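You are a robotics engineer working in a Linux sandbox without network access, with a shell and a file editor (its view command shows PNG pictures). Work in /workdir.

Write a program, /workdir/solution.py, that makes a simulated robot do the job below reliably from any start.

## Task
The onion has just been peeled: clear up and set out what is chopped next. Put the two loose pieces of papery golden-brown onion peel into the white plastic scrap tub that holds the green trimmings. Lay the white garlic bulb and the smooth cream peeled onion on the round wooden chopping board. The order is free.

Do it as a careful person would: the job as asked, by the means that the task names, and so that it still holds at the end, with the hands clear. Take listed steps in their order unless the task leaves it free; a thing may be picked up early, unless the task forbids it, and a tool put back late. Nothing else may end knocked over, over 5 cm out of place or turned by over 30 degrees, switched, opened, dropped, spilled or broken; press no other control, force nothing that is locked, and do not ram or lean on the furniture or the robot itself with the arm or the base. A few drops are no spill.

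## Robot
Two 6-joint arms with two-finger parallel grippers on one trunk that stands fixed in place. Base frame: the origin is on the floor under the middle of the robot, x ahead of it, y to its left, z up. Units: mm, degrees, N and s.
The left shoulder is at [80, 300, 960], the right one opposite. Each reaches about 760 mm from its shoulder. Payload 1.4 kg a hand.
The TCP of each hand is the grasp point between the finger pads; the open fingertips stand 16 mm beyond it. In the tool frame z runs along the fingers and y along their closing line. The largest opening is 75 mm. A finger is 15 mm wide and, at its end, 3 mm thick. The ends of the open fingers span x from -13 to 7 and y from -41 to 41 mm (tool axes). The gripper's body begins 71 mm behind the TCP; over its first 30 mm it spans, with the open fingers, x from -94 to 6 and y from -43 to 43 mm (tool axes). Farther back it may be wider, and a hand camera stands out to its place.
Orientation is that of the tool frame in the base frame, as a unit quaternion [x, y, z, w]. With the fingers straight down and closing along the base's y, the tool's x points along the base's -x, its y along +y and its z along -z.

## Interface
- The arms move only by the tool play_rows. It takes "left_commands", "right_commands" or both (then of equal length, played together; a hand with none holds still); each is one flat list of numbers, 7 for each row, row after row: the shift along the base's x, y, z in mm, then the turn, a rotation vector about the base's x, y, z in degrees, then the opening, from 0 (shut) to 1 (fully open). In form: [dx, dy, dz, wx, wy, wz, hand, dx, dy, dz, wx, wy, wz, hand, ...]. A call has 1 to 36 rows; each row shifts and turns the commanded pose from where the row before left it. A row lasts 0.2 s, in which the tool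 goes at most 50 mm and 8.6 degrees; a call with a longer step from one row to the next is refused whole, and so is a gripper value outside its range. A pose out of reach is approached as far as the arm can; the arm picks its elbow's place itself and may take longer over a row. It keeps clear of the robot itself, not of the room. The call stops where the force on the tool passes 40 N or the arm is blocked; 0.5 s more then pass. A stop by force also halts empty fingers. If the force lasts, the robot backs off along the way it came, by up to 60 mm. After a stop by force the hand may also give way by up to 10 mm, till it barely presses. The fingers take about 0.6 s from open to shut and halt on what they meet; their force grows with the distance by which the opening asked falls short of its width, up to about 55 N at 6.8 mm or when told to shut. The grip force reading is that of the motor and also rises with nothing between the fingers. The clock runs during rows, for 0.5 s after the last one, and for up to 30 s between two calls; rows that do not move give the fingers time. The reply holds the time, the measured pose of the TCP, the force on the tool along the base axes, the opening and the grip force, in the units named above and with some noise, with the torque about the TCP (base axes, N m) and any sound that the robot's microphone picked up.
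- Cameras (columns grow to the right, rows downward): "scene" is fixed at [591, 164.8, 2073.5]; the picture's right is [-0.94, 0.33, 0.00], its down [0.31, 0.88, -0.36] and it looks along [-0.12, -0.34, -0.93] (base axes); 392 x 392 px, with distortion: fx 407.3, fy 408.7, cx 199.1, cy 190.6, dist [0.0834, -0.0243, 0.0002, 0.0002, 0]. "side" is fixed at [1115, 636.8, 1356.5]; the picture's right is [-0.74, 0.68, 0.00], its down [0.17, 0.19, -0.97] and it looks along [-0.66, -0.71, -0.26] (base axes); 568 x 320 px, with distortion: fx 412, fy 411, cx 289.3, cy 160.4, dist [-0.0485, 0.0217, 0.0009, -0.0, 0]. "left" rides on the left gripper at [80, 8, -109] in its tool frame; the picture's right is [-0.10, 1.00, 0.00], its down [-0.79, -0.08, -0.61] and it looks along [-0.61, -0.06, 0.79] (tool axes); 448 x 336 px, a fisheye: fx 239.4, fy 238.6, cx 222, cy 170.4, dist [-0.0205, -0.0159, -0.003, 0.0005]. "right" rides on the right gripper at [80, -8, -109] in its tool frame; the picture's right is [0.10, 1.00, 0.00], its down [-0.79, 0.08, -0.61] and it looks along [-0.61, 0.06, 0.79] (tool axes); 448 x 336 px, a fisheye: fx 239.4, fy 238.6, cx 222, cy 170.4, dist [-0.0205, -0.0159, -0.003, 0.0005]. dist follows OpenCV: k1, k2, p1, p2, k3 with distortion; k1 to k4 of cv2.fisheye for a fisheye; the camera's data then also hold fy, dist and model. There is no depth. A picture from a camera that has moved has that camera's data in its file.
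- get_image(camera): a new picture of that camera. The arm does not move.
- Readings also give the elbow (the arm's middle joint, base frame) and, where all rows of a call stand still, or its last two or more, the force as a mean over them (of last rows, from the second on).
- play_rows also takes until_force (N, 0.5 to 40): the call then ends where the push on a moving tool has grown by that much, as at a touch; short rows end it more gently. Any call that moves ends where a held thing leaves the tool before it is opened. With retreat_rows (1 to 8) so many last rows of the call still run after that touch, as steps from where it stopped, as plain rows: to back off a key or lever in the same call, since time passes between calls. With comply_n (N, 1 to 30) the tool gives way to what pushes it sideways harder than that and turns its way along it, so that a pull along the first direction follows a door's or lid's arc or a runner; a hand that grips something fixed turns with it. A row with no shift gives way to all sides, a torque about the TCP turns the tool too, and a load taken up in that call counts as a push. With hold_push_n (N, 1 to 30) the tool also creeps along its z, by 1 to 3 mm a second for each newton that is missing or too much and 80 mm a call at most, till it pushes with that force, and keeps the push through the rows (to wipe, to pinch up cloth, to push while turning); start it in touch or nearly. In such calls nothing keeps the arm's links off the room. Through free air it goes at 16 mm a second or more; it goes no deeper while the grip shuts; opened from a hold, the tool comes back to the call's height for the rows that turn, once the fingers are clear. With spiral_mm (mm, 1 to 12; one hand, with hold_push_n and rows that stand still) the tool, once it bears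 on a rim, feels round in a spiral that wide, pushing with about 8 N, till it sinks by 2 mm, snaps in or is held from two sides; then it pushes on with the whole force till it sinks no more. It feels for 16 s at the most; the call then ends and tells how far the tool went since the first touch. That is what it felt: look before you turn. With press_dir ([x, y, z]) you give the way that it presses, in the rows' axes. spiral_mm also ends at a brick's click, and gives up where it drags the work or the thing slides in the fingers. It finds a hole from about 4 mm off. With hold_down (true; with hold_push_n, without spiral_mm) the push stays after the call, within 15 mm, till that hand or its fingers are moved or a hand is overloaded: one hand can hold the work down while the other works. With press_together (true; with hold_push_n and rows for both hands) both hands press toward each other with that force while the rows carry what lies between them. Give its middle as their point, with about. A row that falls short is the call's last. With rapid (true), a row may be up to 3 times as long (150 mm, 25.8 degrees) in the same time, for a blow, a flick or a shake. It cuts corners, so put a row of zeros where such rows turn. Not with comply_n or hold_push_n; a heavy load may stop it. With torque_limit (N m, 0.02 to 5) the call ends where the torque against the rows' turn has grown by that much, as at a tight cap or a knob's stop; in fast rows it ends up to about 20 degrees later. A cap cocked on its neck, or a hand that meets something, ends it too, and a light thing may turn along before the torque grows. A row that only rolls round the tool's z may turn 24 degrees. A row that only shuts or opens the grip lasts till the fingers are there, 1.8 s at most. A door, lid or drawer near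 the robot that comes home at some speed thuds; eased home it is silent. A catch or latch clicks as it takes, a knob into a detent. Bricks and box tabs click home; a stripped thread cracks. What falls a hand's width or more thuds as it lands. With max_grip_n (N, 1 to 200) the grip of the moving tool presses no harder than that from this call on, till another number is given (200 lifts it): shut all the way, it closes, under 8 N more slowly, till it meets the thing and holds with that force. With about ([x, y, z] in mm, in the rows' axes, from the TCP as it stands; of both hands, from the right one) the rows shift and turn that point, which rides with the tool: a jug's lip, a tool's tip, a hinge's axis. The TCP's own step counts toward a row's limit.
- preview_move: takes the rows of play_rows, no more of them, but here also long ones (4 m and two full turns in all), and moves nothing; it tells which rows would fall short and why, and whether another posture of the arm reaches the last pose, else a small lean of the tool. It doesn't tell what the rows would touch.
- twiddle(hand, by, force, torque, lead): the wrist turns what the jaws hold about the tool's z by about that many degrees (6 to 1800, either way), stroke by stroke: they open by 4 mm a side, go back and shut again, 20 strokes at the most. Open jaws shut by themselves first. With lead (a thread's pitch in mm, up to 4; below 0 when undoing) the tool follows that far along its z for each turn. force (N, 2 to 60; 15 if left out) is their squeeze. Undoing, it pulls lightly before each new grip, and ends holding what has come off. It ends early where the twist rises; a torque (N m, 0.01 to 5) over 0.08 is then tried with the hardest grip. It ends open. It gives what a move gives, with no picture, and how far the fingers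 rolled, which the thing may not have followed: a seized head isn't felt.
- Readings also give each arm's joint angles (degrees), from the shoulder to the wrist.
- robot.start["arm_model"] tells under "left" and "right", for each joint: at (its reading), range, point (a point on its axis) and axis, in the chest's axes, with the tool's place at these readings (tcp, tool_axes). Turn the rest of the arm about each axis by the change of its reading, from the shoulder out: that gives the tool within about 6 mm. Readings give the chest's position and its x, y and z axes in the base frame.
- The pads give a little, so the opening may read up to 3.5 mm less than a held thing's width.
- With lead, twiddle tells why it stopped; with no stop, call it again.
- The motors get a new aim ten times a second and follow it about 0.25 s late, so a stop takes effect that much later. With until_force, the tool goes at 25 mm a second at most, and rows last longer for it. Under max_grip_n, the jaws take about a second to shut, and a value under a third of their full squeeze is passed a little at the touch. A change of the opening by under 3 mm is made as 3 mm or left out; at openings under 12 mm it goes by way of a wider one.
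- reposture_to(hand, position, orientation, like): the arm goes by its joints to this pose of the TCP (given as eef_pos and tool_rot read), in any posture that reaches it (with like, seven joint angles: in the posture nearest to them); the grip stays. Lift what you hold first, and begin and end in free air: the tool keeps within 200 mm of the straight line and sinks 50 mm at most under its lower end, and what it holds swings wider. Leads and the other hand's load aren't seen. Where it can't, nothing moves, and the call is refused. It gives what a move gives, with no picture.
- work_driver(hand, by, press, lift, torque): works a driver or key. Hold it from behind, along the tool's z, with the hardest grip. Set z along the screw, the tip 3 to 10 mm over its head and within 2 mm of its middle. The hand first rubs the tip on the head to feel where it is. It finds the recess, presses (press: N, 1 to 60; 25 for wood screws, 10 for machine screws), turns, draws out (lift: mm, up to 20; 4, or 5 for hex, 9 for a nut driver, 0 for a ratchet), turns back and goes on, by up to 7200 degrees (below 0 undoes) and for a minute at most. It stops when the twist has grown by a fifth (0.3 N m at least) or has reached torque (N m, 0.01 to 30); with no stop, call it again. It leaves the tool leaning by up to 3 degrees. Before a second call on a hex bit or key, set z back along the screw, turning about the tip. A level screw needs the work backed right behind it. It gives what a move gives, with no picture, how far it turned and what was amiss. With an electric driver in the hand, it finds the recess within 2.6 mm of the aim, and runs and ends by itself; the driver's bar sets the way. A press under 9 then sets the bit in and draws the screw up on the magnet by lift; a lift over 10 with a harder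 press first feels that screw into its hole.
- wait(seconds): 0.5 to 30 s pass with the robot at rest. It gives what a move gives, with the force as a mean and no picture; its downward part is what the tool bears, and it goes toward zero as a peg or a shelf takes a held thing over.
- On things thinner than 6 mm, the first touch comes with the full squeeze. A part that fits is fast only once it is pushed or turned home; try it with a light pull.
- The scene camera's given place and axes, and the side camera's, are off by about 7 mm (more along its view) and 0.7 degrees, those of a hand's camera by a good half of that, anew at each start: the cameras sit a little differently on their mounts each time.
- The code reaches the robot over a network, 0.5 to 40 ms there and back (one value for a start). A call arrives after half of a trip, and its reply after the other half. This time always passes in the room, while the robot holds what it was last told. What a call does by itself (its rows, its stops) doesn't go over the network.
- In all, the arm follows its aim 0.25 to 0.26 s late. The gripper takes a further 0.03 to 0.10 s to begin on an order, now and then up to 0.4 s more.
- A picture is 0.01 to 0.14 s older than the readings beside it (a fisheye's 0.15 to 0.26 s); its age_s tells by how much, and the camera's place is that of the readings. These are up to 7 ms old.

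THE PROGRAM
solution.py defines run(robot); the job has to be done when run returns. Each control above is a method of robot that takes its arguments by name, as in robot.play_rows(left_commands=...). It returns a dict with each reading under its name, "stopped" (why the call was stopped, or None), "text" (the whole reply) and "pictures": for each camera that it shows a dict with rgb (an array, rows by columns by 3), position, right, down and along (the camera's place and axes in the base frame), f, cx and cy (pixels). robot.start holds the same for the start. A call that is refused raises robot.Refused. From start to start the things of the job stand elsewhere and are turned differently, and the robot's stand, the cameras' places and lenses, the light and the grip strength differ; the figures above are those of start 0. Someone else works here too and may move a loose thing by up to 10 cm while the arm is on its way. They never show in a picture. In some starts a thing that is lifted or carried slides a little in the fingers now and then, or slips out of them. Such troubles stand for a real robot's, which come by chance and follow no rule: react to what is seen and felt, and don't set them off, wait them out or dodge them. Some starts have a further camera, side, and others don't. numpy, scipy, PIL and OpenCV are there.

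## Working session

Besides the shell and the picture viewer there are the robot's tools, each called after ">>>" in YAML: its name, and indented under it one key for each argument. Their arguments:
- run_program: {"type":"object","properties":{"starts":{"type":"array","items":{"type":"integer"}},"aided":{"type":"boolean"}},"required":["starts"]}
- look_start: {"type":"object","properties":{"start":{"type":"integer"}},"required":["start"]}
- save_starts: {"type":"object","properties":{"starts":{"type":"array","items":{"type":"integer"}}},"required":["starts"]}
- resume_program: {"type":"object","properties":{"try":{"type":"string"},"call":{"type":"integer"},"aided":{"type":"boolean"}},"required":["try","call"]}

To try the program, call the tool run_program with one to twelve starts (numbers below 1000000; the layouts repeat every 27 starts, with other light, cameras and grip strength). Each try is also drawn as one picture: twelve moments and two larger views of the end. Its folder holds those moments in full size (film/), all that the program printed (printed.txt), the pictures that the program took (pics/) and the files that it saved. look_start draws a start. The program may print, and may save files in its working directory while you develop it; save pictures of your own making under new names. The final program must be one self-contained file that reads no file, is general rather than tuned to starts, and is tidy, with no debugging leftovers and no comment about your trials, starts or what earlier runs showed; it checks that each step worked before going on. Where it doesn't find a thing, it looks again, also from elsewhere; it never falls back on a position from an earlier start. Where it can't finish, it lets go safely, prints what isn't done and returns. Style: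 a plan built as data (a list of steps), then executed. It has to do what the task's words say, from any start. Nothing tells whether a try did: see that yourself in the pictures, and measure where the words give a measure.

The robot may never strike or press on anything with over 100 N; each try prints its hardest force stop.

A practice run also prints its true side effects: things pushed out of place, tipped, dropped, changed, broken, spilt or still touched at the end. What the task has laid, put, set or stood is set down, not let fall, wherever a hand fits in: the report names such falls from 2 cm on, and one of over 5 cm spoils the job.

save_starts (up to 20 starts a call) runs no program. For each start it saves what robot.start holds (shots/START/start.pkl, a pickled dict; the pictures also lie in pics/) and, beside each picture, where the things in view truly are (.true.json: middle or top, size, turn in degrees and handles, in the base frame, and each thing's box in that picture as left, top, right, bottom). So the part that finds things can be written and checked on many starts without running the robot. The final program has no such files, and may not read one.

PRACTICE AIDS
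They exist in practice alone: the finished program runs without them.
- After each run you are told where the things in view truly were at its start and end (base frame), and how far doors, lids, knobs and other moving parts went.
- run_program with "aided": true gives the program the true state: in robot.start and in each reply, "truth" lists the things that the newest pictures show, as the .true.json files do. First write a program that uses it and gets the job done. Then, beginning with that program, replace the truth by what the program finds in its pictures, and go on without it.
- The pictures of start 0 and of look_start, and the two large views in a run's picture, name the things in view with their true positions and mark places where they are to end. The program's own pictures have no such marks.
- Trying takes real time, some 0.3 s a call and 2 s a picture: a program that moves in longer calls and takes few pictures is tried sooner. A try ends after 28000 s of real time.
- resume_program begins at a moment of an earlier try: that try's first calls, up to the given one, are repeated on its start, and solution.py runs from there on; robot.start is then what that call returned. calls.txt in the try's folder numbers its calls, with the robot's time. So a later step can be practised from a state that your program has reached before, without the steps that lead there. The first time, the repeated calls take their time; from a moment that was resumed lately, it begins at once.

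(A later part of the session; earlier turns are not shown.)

>>> run_program:
  starts: [120,111,115,121,122,123]
  aided: true

```text
start 120: the program ran to its end; ended at 415 s after 250 calls; force stops 0; side effects: none; picture: runs/011_start120/film.png
truly, at the start (base frame, mm): onion peel middle [492.0, 112.0, 950.0], turned 155.0 degrees; scrap tub middle [483.0, -395.0, 952.0], turned 137.0 degrees; onion peel middle [542.0, 21.0, 951.0], turned 135.0 degrees; garlic bulb middle [420.0, 310.0, 936.0], turned -90.0 degrees; round chopping board middle [636.0, 150.0, 925.0], turned -155.0 degrees; peeled onion middle [512.0, -132.0, 936.0], turned -89.0 degrees; dishwasher power button middle [392.0, 260.0, 771.0], slid to -0.0 (shut 0.0, open 2.0); dishwasher program dial middle [383.0, 200.0, 777.0], turned to 0.0 degrees (shut 0.0, open 240.0); green onion trimming middle [470.0, -378.0, 916.0], turned -138.0 degrees; green onion trimming middle [468.0, -418.0, 916.0], turned 147.0 degrees; green onion trimming middle [495.0, -384.0, 916.0], turned -128.0 degrees; green onion trimming middle [505.0, -399.0, 916.0], turned -143.0 degrees; silicone spatula middle [475.0, 450.0, 916.0], turned 70.0 degrees; dishwasher start button middle [392.0, -80.0, 771.0], slid to -0.0 (shut 0.0, open 2.0); green onion trimming middle [460.0, -44.0, 912.0], turned -55.0 degrees; salt shaker middle [600.0, 535.0, 954.0], turned -90.0 degrees
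truly, at the end (base frame, mm): onion peel middle [489.0, -387.0, 936.0], turned 142.0 degrees; scrap tub middle [483.0, -395.0, 952.0], turned 137.0 degrees; onion peel middle [492.0, -396.0, 929.0], turned 146.0 degrees; garlic bulb middle [500.0, 193.0, 966.0], turned -114.0 degrees; round chopping board middle [636.0, 150.0, 925.0], turned -155.0 degrees; peeled onion middle [512.0, 106.0, 966.0], turned -25.0 degrees; green onion trimming middle [468.0, -418.0, 916.0], turned 147.0 degrees; silicone spatula middle [475.0, 450.0, 916.0], turned 70.0 degrees; salt shaker middle [600.0, 535.0, 954.0], turned -90.0 degrees; hob front left knob middle [540.0, 665.0, 930.0], turned to 0.0 degrees (shut 0.0, open 160.0); green onion trimming middle [460.0, -44.0, 912.0], turned -55.0 degrees; dishwasher start button middle [392.0, -80.0, 771.0], slid to -0.0 (shut 0.0, open 2.0)
truly, parts that move: dishwasher power button slides from 0 (shut) to 2 (open) mm: -0 at the start, -0 to -0 on the way, -0 at the end; dishwasher program dial turns from 0 (shut) to 240 (open) degrees: 0 at the start, 0 to 0 on the way, 0 at the end; dishwasher start button slides from 0 (shut) to 2 (open) mm: -0 at the start, -0 to -0 on the way, -0 at the end; hob front left knob turns from 0 (shut) to 160 (open) degrees: 0 at the start, 0 to 0 on the way, 0 at the end
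the fingers missed the onion peel
   ! 187 stopped in row 10 (right hand): the held thing left the tool; the commanded pose is now the measured one [] F 2
the right arm stopped: stopped in row 10 (right hand): the held thing left the tool; the commanded pose is now the measured one
the peeled onion has slipped from the fingers
END t 415 calls 250 pics 55 cpu 54

start 111: the program ran to its end; ended at 303 s after 187 calls; force stops 0; side effects: none; picture: runs/011_start111/film.png
truly, at the start (base frame, mm): onion peel middle [555.0, 107.0, 950.0], turned 8.0 degrees; scrap tub middle [456.0, -357.0, 952.0], turned 155.0 degrees; onion peel middle [570.0, -39.0, 951.0], turned 164.0 degrees; garlic bulb middle [420.0, 260.0, 936.0], turned -90.0 degrees; round chopping board middle [636.0, 100.0, 925.0], turned -155.0 degrees; peeled onion middle [512.0, -182.0, 936.0], turned -89.0 degrees; dishwasher power button middle [392.0, 210.0, 771.0], slid to -0.0 (shut 0.0, open 2.0); dishwasher program dial middle [383.0, 150.0, 777.0], turned to 0.0 degrees (shut 0.0, open 240.0); green onion trimming middle [439.0, -345.0, 916.0], turned -120.0 degrees; dishwasher start button middle [392.0, -130.0, 771.0], slid to -0.0 (shut 0.0, open 2.0); green onion trimming middle [464.0, -342.0, 916.0], turned -110.0 degrees; green onion trimming middle [449.0, -384.0, 916.0], turned 165.0 degrees; green onion trimming middle [478.0, -354.0, 916.0], turned -125.0 degrees; green onion trimming middle [460.0, -94.0, 912.0], turned -55.0 degrees; silicone spatula middle [475.0, 400.0, 916.0], turned 70.0 degrees; salt shaker middle [600.0, 485.0, 954.0], turned -90.0 degrees
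truly, at the end (base frame, mm): onion peel middle [460.0, -334.0, 928.0], turned -7.0 degrees; scrap tub middle [456.0, -357.0, 952.0], turned 155.0 degrees; onion peel middle [452.0, -362.0, 924.0], turned 157.0 degrees; garlic bulb middle [507.0, 79.0, 966.0], turned -110.0 degrees; round chopping board middle [636.0, 100.0, 925.0], turned -155.0 degrees; peeled onion middle [543.0, -9.0, 966.0], turned -73.0 degrees; green onion trimming middle [432.0, -341.0, 916.0], turned -129.0 degrees; silicone spatula middle [475.0, 400.0, 916.0], turned 70.0 degrees; salt shaker middle [600.0, 485.0, 954.0], turned -90.0 degrees; green onion trimming middle [460.0, -94.0, 912.0], turned -55.0 degrees; dishwasher start button middle [392.0, -130.0, 771.0], slid to -0.0 (shut 0.0, open 2.0)
truly, parts that move: dishwasher power button slides from 0 (shut) to 2 (open) mm: -0 at the start, -0 to -0 on the way, -0 at the end; dishwasher program dial turns from 0 (shut) to 240 (open) degrees: 0 at the start, 0 to 0 on the way, 0 at the end; dishwasher start button slides from 0 (shut) to 2 (open) mm: -0 at the start, -0 to -0 on the way, -0 at the end; hob front left knob turns from 0 (shut) to 160 (open) degrees: 0 at the start, 0 to 0 on the way, 0 at the end
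END t 302 calls 187 pics 44 cpu 41

start 115: the program ran to its end; ended at 243 s after 148 calls; force stops 0; side effects: none; picture: runs/011_start115/film.png
truly, at the start (base frame, mm): onion peel middle [457.0, 159.0, 950.0], turned -79.0 degrees; scrap tub middle [439.0, -301.0, 952.0], turned -27.0 degrees; onion peel middle [506.0, 62.0, 951.0], turned 169.0 degrees; garlic bulb middle [370.0, 310.0, 936.0], turned -90.0 degrees; round chopping board middle [586.0, 150.0, 925.0], turned -155.0 degrees; peeled onion middle [462.0, -132.0, 936.0], turned -89.0 degrees; silicone spatula middle [425.0, 450.0, 916.0], turned 70.0 degrees; green onion trimming middle [417.0, -303.0, 916.0], turned 53.0 degrees; green onion trimming middle [430.0, -315.0, 916.0], turned 68.0 degrees; dishwasher program dial middle [333.0, 200.0, 777.0], turned to 0.0 degrees (shut 0.0, open 240.0); green onion trimming middle [456.0, -314.0, 916.0], turned 58.0 degrees; green onion trimming middle [447.0, -275.0, 916.0], turned -17.0 degrees; salt shaker middle [550.0, 535.0, 954.0], turned -90.0 degrees; green onion trimming middle [410.0, -44.0, 912.0], turned -55.0 degrees; hob front left knob middle [490.0, 665.0, 930.0], turned to 0.0 degrees (shut 0.0, open 160.0); butter pat middle [684.0, 476.0, 923.0]
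truly, at the end (base frame, mm): onion peel middle [441.0, -287.0, 931.0], turned 175.0 degrees; scrap tub middle [439.0, -301.0, 952.0], turned -27.0 degrees; onion peel middle [443.0, -293.0, 924.0], turned 178.0 degrees; garlic bulb middle [453.0, 160.0, 966.0], turned -113.0 degrees; round chopping board middle [586.0, 150.0, 925.0], turned -155.0 degrees; peeled onion middle [484.0, 63.0, 966.0], turned -70.0 degrees; silicone spatula middle [425.0, 450.0, 916.0], turned 70.0 degrees; green onion trimming middle [409.0, -299.0, 916.0], turned 71.0 degrees; green onion trimming middle [428.0, -324.0, 916.0], turned 67.0 degrees; green onion trimming middle [458.0, -316.0, 916.0], turned 58.0 degrees; green onion trimming middle [449.0, -269.0, 916.0], turned -27.0 degrees; salt shaker middle [550.0, 535.0, 954.0], turned -90.0 degrees; hob front left knob middle [490.0, 665.0, 930.0], turned to 0.0 degrees (shut 0.0, open 160.0); green onion trimming middle [410.0, -44.0, 912.0], turned -55.0 degrees; dishwasher start button middle [342.0, -80.0, 771.0], slid to -0.0 (shut 0.0, open 2.0); butter pat middle [684.0, 476.0, 923.0]
truly, parts that move: dishwasher program dial turns from 0 (shut) to 240 (open) degrees: 0 at the start, 0 to 0 on the way, 0 at the end; hob front left knob turns from 0 (shut) to 160 (open) degrees: 0 at the start, 0 to 0 on the way, 0 at the end; dishwasher start button slides from 0 (shut) to 2 (open) mm: -0 at the start, -0 to -0 on the way, -0 at the end; hob back left knob turns from 0 (shut) to 160 (open) degrees: 0 at the start, 0 to 0 on the way, 0 at the end; dishwasher power button slides from 0 (shut) to 2 (open) mm: -0 at the start, -0 to -0 on the way, -0 at the end
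END t 243 calls 148 pics 35 cpu 38

start 121: the program ran to its end; ended at 373 s after 232 calls; force stops 0; side effects: none; picture: runs/011_start121/film.png
truly, at the start (base frame, mm): onion peel middle [614.0, 371.0, 950.0], turned 8.0 degrees; scrap tub middle [467.0, -125.0, 952.0], turned -121.0 degrees; onion peel middle [532.0, 266.0, 951.0], turned -106.0 degrees; garlic bulb middle [420.0, 560.0, 936.0], turned -90.0 degrees; round chopping board middle [636.0, 400.0, 925.0], turned -155.0 degrees; peeled onion middle [512.0, 118.0, 936.0], turned -89.0 degrees; green onion trimming middle [460.0, 206.0, 912.0], turned -55.0 degrees; dishwasher start button middle [392.0, 170.0, 771.0], slid to -0.0 (shut 0.0, open 2.0); dishwasher program dial middle [383.0, 450.0, 777.0], turned to 0.0 degrees (shut 0.0, open 240.0); green onion trimming middle [453.0, -141.0, 916.0], turned -36.0 degrees; green onion trimming middle [453.0, -115.0, 916.0], turned -26.0 degrees; dishwasher power button middle [392.0, 510.0, 771.0], slid to -0.0 (shut 0.0, open 2.0); green onion trimming middle [493.0, -134.0, 916.0], turned -111.0 degrees; green onion trimming middle [467.0, -103.0, 916.0], turned -41.0 degrees; garlic chip middle [606.0, 316.0, 942.0], turned -72.0 degrees; kitchen scale tare button middle [604.0, -575.0, 929.0], slid to -0.0 (shut 0.0, open 2.0)
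truly, at the end (base frame, mm): onion peel middle [456.0, -128.0, 929.0], turned 14.0 degrees; scrap tub middle [467.0, -125.0, 952.0], turned -121.0 degrees; onion peel middle [491.0, -126.0, 925.0], turned -153.0 degrees; garlic bulb middle [500.0, 401.0, 966.0], turned -73.0 degrees; round chopping board middle [636.0, 400.0, 925.0], turned -155.0 degrees; peeled onion middle [545.0, 293.0, 966.0], turned -67.0 degrees; dishwasher program dial middle [383.0, 450.0, 777.0], turned to 0.0 degrees (shut 0.0, open 240.0); green onion trimming middle [460.0, 206.0, 912.0], turned -55.0 degrees; green onion trimming middle [453.0, -141.0, 916.0], turned -36.0 degrees; garlic chip middle [606.0, 316.0, 942.0], turned -72.0 degrees; silicone spatula middle [475.0, 700.0, 916.0], turned 70.0 degrees
truly, parts that move: dishwasher start button slides from 0 (shut) to 2 (open) mm: -0 at the start, -0 to -0 on the way, -0 at the end; dishwasher program dial turns from 0 (shut) to 240 (open) degrees: 0 at the start, 0 to 0 on the way, 0 at the end; dishwasher power button slides from 0 (shut) to 2 (open) mm: -0 at the start, -0 to -0 on the way, -0 at the end; kitchen scale tare button slides from 0 (shut) to 2 (open) mm: -0 at the start, -0 to -0 on the way, -0 at the end; hob front left knob turns from 0 (shut) to 160 (open) degrees: 0 at the start, 0 to 0 on the way, 0 at the end
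END t 373 calls 232 pics 53 cpu 50

start 122: the program ran to its end; ended at 354 s after 230 calls; force stops 0; side effects: none; picture: runs/011_start122/film.png
truly, at the start (base frame, mm): onion peel middle [512.0, 175.0, 950.0], turned -177.0 degrees; scrap tub middle [475.0, -197.0, 952.0], turned -138.0 degrees; onion peel middle [544.0, 252.0, 951.0], turned 176.0 degrees; garlic bulb middle [420.0, 460.0, 936.0], turned -90.0 degrees; round chopping board middle [636.0, 300.0, 925.0], turned -155.0 degrees; peeled onion middle [512.0, 18.0, 936.0], turned -89.0 degrees; dishwasher program dial middle [383.0, 350.0, 777.0], turned to 0.0 degrees (shut 0.0, open 240.0); dishwasher power button middle [392.0, 410.0, 771.0], slid to -0.0 (shut 0.0, open 2.0); green onion trimming middle [457.0, -208.0, 916.0], turned -53.0 degrees; green onion trimming middle [465.0, -184.0, 916.0], turned -43.0 degrees; green onion trimming middle [497.0, -214.0, 916.0], turned -129.0 degrees; green onion trimming middle [481.0, -176.0, 916.0], turned -58.0 degrees; green onion trimming middle [460.0, 106.0, 912.0], turned -55.0 degrees; dishwasher start button middle [392.0, 70.0, 771.0], slid to -0.0 (shut 0.0, open 2.0); garlic chip middle [606.0, 216.0, 942.0], turned -72.0 degrees; silicone spatula middle [475.0, 600.0, 916.0], turned 70.0 degrees
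truly, at the end (base frame, mm): onion peel middle [482.0, -197.0, 935.0], turned 176.0 degrees; scrap tub middle [475.0, -197.0, 952.0], turned -138.0 degrees; onion peel middle [493.0, -201.0, 925.0], turned -159.0 degrees; garlic bulb middle [487.0, 303.0, 966.0], turned -90.0 degrees; round chopping board middle [636.0, 300.0, 925.0], turned -155.0 degrees; peeled onion middle [541.0, 210.0, 966.0], turned -70.0 degrees; dishwasher program dial middle [383.0, 350.0, 777.0], turned to 0.0 degrees (shut 0.0, open 240.0); green onion trimming middle [457.0, -208.0, 916.0], turned -53.0 degrees; green onion trimming middle [464.0, -183.0, 916.0], turned -43.0 degrees; silicone spatula middle [475.0, 600.0, 916.0], turned 70.0 degrees; green onion trimming middle [480.0, -172.0, 916.0], turned -59.0 degrees; green onion trimming middle [460.0, 106.0, 912.0], turned -55.0 degrees
truly, parts that move: dishwasher program dial turns from 0 (shut) to 240 (open) degrees: 0 at the start, 0 to 0 on the way, 0 at the end; dishwasher power button slides from 0 (shut) to 2 (open) mm: -0 at the start, -0 to -0 on the way, -0 at the end; dishwasher start button slides from 0 (shut) to 2 (open) mm: -0 at the start, -0 to -0 on the way, -0 at the end; left peninsula cupboard door turns from 0 (shut) to 108 (open) degrees: 0 at the start, 0 to 0 on the way, 0 at the end
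END t 354 calls 230 pics 53 cpu 52

start 123: the program ran to its end; ended at 365 s after 225 calls; force stops 0; side effects: none; picture: runs/011_start123/film.png
truly, at the start (base frame, mm): onion peel middle [543.0, 267.0, 950.0], turned -89.0 degrees; scrap tub middle [447.0, -133.0, 952.0], turned -33.0 degrees; onion peel middle [618.0, 371.0, 951.0], turned -148.0 degrees; garlic bulb middle [420.0, 560.0, 936.0], turned -90.0 degrees; round chopping board middle [636.0, 400.0, 925.0], turned -155.0 degrees; peeled onion middle [512.0, 118.0, 936.0], turned -89.0 degrees; green onion trimming middle [460.0, 206.0, 912.0], turned -55.0 degrees; dishwasher start button middle [392.0, 170.0, 771.0], slid to -0.0 (shut 0.0, open 2.0); dishwasher program dial middle [383.0, 450.0, 777.0], turned to 0.0 degrees (shut 0.0, open 240.0); green onion trimming middle [437.0, -146.0, 916.0], turned 62.0 degrees; green onion trimming middle [425.0, -132.0, 916.0], turned 47.0 degrees; green onion trimming middle [462.0, -148.0, 916.0], turned 52.0 degrees; green onion trimming middle [457.0, -108.0, 916.0], turned -23.0 degrees; dishwasher power button middle [392.0, 510.0, 771.0], slid to -0.0 (shut 0.0, open 2.0); garlic chip middle [606.0, 316.0, 942.0], turned -72.0 degrees; kitchen scale tare button middle [604.0, -575.0, 929.0], slid to -0.0 (shut 0.0, open 2.0)
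truly, at the end (base frame, mm): onion peel middle [455.0, -114.0, 936.0], turned 0.0 degrees; scrap tub middle [447.0, -133.0, 952.0], turned -33.0 degrees; onion peel middle [455.0, -126.0, 924.0], turned 176.0 degrees; garlic bulb middle [485.0, 412.0, 966.0], turned -63.0 degrees; round chopping board middle [636.0, 400.0, 925.0], turned -155.0 degrees; peeled onion middle [529.0, 321.0, 966.0], turned -65.0 degrees; green onion trimming middle [460.0, 206.0, 912.0], turned -55.0 degrees; dishwasher program dial middle [383.0, 450.0, 777.0], turned to 0.0 degrees (shut 0.0, open 240.0); green onion trimming middle [437.0, -148.0, 916.0], turned 61.0 degrees; green onion trimming middle [423.0, -133.0, 916.0], turned 47.0 degrees; green onion trimming middle [463.0, -150.0, 916.0], turned 48.0 degrees; silicone spatula middle [475.0, 700.0, 916.0], turned 70.0 degrees
truly, parts that move: dishwasher start button slides from 0 (shut) to 2 (open) mm: -0 at the start, -0 to -0 on the way, -0 at the end; dishwasher program dial turns from 0 (shut) to 240 (open) degrees: 0 at the start, 0 to 0 on the way, 0 at the end; dishwasher power button slides from 0 (shut) to 2 (open) mm: -0 at the start, -0 to -0 on the way, -0 at the end; kitchen scale tare button slides from 0 (shut) to 2 (open) mm: -0 at the start, -0 to -0 on the way, -0 at the end; hob front left knob turns from 0 (shut) to 160 (open) degrees: 0 at the start, 0 to 0 on the way, 0 at the end
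END t 365 calls 225 pics 53 cpu 48
```

```bash
cd /workdir; python3 dev/g_stats.py 011; grep -h "lifted" runs/011_start*/trace.txt | cut -d' ' -f6 | tr '\n' ' '; for d in runs/011*; do echo $d; grep "employ left" $d/trace.txt | tail -1 | cut -c1-120;  grep "employ right" $d/trace.txt | tail -1 | cut -c1-120; done
```

```text
== runs/011_start111
[33 l z940 ptilt 36 h 10 off -5 tilt 36 op 19/38 err -1.9 -0.  | w 8.3 grip 6.5 rel6
[72 r z940 ptilt 0 h 160 off 19 tilt 40 op -19/38 err -6.8  1.6 | w 7.8 grip 6.7 rel8 TUBTrue
[116 r z940 ptilt 36 h 10 off 4 tilt 32 op 19/38 err -2.3  0.1 | w 13.3 grip 7.9 rel13 TUBTrue
== runs/011_start115
[29 r z940 ptilt 0 h 170 off 20 tilt 44 op -19/38 err -3.8 -1.4 | w 9.3 grip 11.5 rel9 TUBTrue
[78 r z940 ptilt 36 h 270 off -40 tilt 44 op -19/38 err -5.8  0.7 | w 8.2 grip 6.1 rel7 TUBTrue
== runs/011_start120
[29 r z940 ptilt 0 h 140 off 49 tilt 44 op -19/38 err 1.1 0.5 | w 7.8 grip 6.9 rel7 TUBTrue
[78 r z940 ptilt 36 h 150 off 45 tilt 44 op -19/38 err 4.4 1.1 | w 0.0 grip 42.7 the fingers missed the onion p rel0
[108 l z940 ptilt 36 h 120 off -0 tilt 32 op -19/38 err 4.3 4.6 | w 8.7 grip 14.1 rel8
[148 r z940 ptilt 33 h 190 off 19 tilt 36 op -19/38 err -0.4  5.8 | w 7.6 grip 26.8 rel7 TUBTrue
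== runs/011_start121
[25 l z940 ptilt 0 h 60 off -27 tilt 36 op 19/38 err  4.8 -2.2 | w 7.5 grip 6.8 rel6
[68 r z910 ptilt 29 h 20 off 9 tilt 28 op 19/38 err  0.7 -1.2 | w 10.9 grip 6.6 rel8 TUBTrue
[112 l z940 ptilt 36 h 0 off -9 tilt 36 op 19/38 err -0.7 -0.6 | w 7.5 grip 35.0 rel7
[151 r z910 ptilt 36 h 0 off 7 tilt 36 op 19/38 err 16.8 -0.1 | w 9.6 grip 10.5 rel9 TUBTrue
== runs/011_start122
[28 l z940 ptilt 0 h 0 off 4 tilt 24 op 19/38 err  0.4 -2.3 | w 7.3 grip 8.7 rel7
[70 r z910 ptilt 29 h 10 off 1 tilt 20 op 19/38 err  4.9 -4.5 | w 11.2 grip 6.1 rel8 TUBTrue
[116 l z940 ptilt 36 h 170 off -13 tilt 24 op -19/38 err -0.6  1.2 | w 9.1 grip 9.2 rel9
[155 r z910 ptilt 33 h 160 off 8 tilt 20 op -19/38 err 8.3 1.1 | w 7.0 grip 17.3 rel6 TUBTrue
== runs/011_start123
[28 l z940 ptilt 0 h 40 off 1 tilt 40 op 19/38 err  0.5 -1.6 | w 8.8 grip 7.7 rel9
[67 r z910 ptilt 31 h 10 off 26 tilt 32 op 19/38 err -0.5  2.3 | w 7.7 grip 39.7 rel7 TUBTrue
[113 l z940 ptilt 36 h 270 off 33 tilt 40 op 19/38 err 0.5 3.3 | w 8.0 grip 13.2 rel7
[152 r z910 ptilt 36 h 350 off 16 tilt 32 op 19/38 err -2.5  4.2 | w 18.2 grip 11.7 rel18 TUBTrue
6.5 7.8 13.1 56.3 54.9 9.5 8.2 55.7 54.5 7.8 8.5 7.6 55.9 59.1 55.0 6.5 8.1 7.5 9.6 56.4 54.9 7.0 8.3 8.8 7.0 56.7 54.6 8.8 7.5 8.0 18.2 54.9 55.0 runs/011_start111
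[162 t268] employ left shift [-2.2  4.2  4.8] twist [-0.8 -3.4 -3.4] mount [-1.1  3.4  0.3]
[138 t231] employ right shift [-2.1  0.7 -1.4] twist [ 2.7  0.9 -0.1] mount [-3.7  4.1  5.2]
runs/011_start115
[125 t210] employ left shift [-12.2  -4.4   5.7] twist [-1.2 -3.6  3. ] mount [ 4.8 -2.5 -2.5]
[100 t171] employ right shift [ -8.7 -13.3   0.1] twist [-1.1  1.7 -1. ] mount [-0.3  8.3  5.8]
runs/011_start120
[227 t381] employ left shift [-7.4 -7.6  1.7] twist [-1.9 -0.6 -0.3] mount [ 3.3  3.1 -3.7]
[196 t325] employ right shift [-7.7 -3.4  1.5] twist [-1.5 -1.5 -0.8] mount [-7.   3.4 12.7]
runs/011_start121
[205 t335] employ left shift [ -3.8 -26.3  -3.8] twist [-0.3  2.1  0.3] mount [2.9 1.8 5.6]
[134 t231] employ right shift [-11.1 -17.6  -0.5] twist [ 0.2  1.3 -0.6] mount [ 7.6  3.8 -2.4]
runs/011_start122
[207 t321] employ left shift [ -1.4 -11.9  -0.3] twist [1.9 1.4 2.3] mount [ 4.4 -2.5  1.9]
[138 t219] employ right shift [ 13.6 -14.8  -5.2] twist [-4.1  2.1  4.8] mount [ 0.  -0.9  5.5]
runs/011_start123
[203 t332] employ left shift [-15.5  17.3   2. ] twist [-0.  -0.6  2.2] mount [-5.7 -0.2  1.7]
[135 t230] employ right shift [-15.2  20.5   1.5] twist [-2.  -0.8  0.2] mount [-1.5 -1.6  2.8]
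```

```bash
cd /workdir; awk '/ball onion/{p=1} p' runs/011_start120/trace.txt | grep -v "locate\|spots" | cut -c1-190 | head -36
```

```text
[172 t288]  ball onion [ 502.9 -138.3  910. ] h0 r0 s0.99 ERR [4. 3.]
[172 t288]  grasp right [ 499.2 -139.6  938.    20.1   44. ] 0/75 cost 1.4
[172 t288] employ right shift [-7.7 -3.4  1.5] twist [-1.5 -1.5 -0.8] mount [-7.4  3.7 12.7]
[175 t292]  ball onion [ 499.9 -140.3  910. ] h0 r0 s0.94 ERR [1. 1.]
[175 t292]  grasp right [ 496.2 -141.6  938.    20.    44. ] 0/75 cost 1.4
[177 t295]   settle [ 468.7 -151.6  968.2   20.    44. ] off [0.4 0.9 0.6 0.1 0.5] F [-0.4  1.1  1.8]
[182 t300]   settle [ 496.2 -141.6  938.    20.    44. ] off [ 1.2  0.1 -0.7  0.   0.2] F [2.2 2.  0.5]
[183 t303]   opening 0 -> 55.9 grip 6.8
[184 t304]   opening 0 -> 55.9 grip 7.0
[186 t306]  lifted w 55.9 [([492.0, -137.0, 964.0], -87.0, 21)] tcp [ 488.6 -139.2  966.    20.    42.8]
   ! 187 stopped in row 10 (right hand): the held thing left the tool; the commanded pose is now the measured one [] F 2
the right arm stopped: stopped in row 10 (right hand): the held thing left the tool; the commanded pose is now the measured one
[188 t310]   opening 0 -> 24.6 grip 0.0
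[189 t312]   opening 0 -> 0.0 grip 0.0
the peeled onion has slipped from the fingers
[190 t313]   opening 8 -> 8.1 grip 0.2
[191 t315]   opening 30 -> 29.9 grip 0.1
[193 t318]   opening 38 -> 38.0 grip 0.1
[194 t320]   opening 75 -> 75.0 grip 0.0
[196 t325] STOCK board [623.1 140.7 940. ] tub [ 475.1 -389.3  995. ]  ERR [ 5. 15.] | onion [505.1  -6.3 940. ] h0 r0 s0.89 ERR [9. 3.] | bulb [415.1 302.7 910. ] h0 r0 s0.94 ERR [8. 2.] |
[196 t325] employ right shift [-7.7 -3.4  1.5] twist [-1.5 -1.5 -0.8] mount [-7.   3.4 12.7]
[198 t332]  ball onion [501.1  -6.3 940. ] h0 r0 s0.94 ERR [5. 3.]
[198 t332]  grasp left [497.8  -4.  968.  -34.8  32. ] 0/75 cost 0.5
[199 t338] employ left shift [-9.7 -8.6  1.2] twist [-1.2 -0.4 -1.1] mount [ 4.   2.7 -3.8]
[202 t344]  ball onion [502.1  -5.3 940. ] h0 r0 s0.84 ERR [6. 4.]
[202 t344]  grasp left [498.8  -3.1 968.  -34.6  36. ] 0/75 cost 0.6
[204 t347]   settle [ 478.5   11.  1002.   -34.6   36. ] off [ 0.2  1.4 -2.2 -0.2 -0.6] F [-1.1  1.7 -2.2]
[209 t353]   settle [498.8  -3.1 968.  -34.6  36. ] off [ 1.  -0.5 -4.  -0.1  0.1] F [ 2.2 -1.   2.7]
[210 t355]   opening 0 -> 59.1 grip 6.2
[211 t356]   opening 0 -> 59.1 grip 6.8
[213 t358]  lifted w 59.1 [([494.0, 12.0, 994.0], -35.0, 19)] tcp [498.2  19.5 992.  -34.6  34.1]
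[219 t366]   settle [500.3  97.1 963.7 -24.8  36.1] off [ 0.9  1.2 -0.8 -0.2 -0.5] F [-4.9  1.6 -2. ]
[220 t368]   opening 67 -> 66.9 grip 0.3
[221 t369]   opening 75 -> 75.0 grip 0.0
[223 t372]   opening 75 -> 75.0 grip 0.0
[225 t377] STOCK board [622.9 140.7 940. ] tub [ 476.9 -389.3  995. ]  ERR [ 7. 15.] | onion [507.9  99.7 940. ] h0 r0 s0.97 ERR [9. 3.] | bulb [414.9 301.7 910. ] h0 r0 s0.95 ERR [8. 1.] |
```

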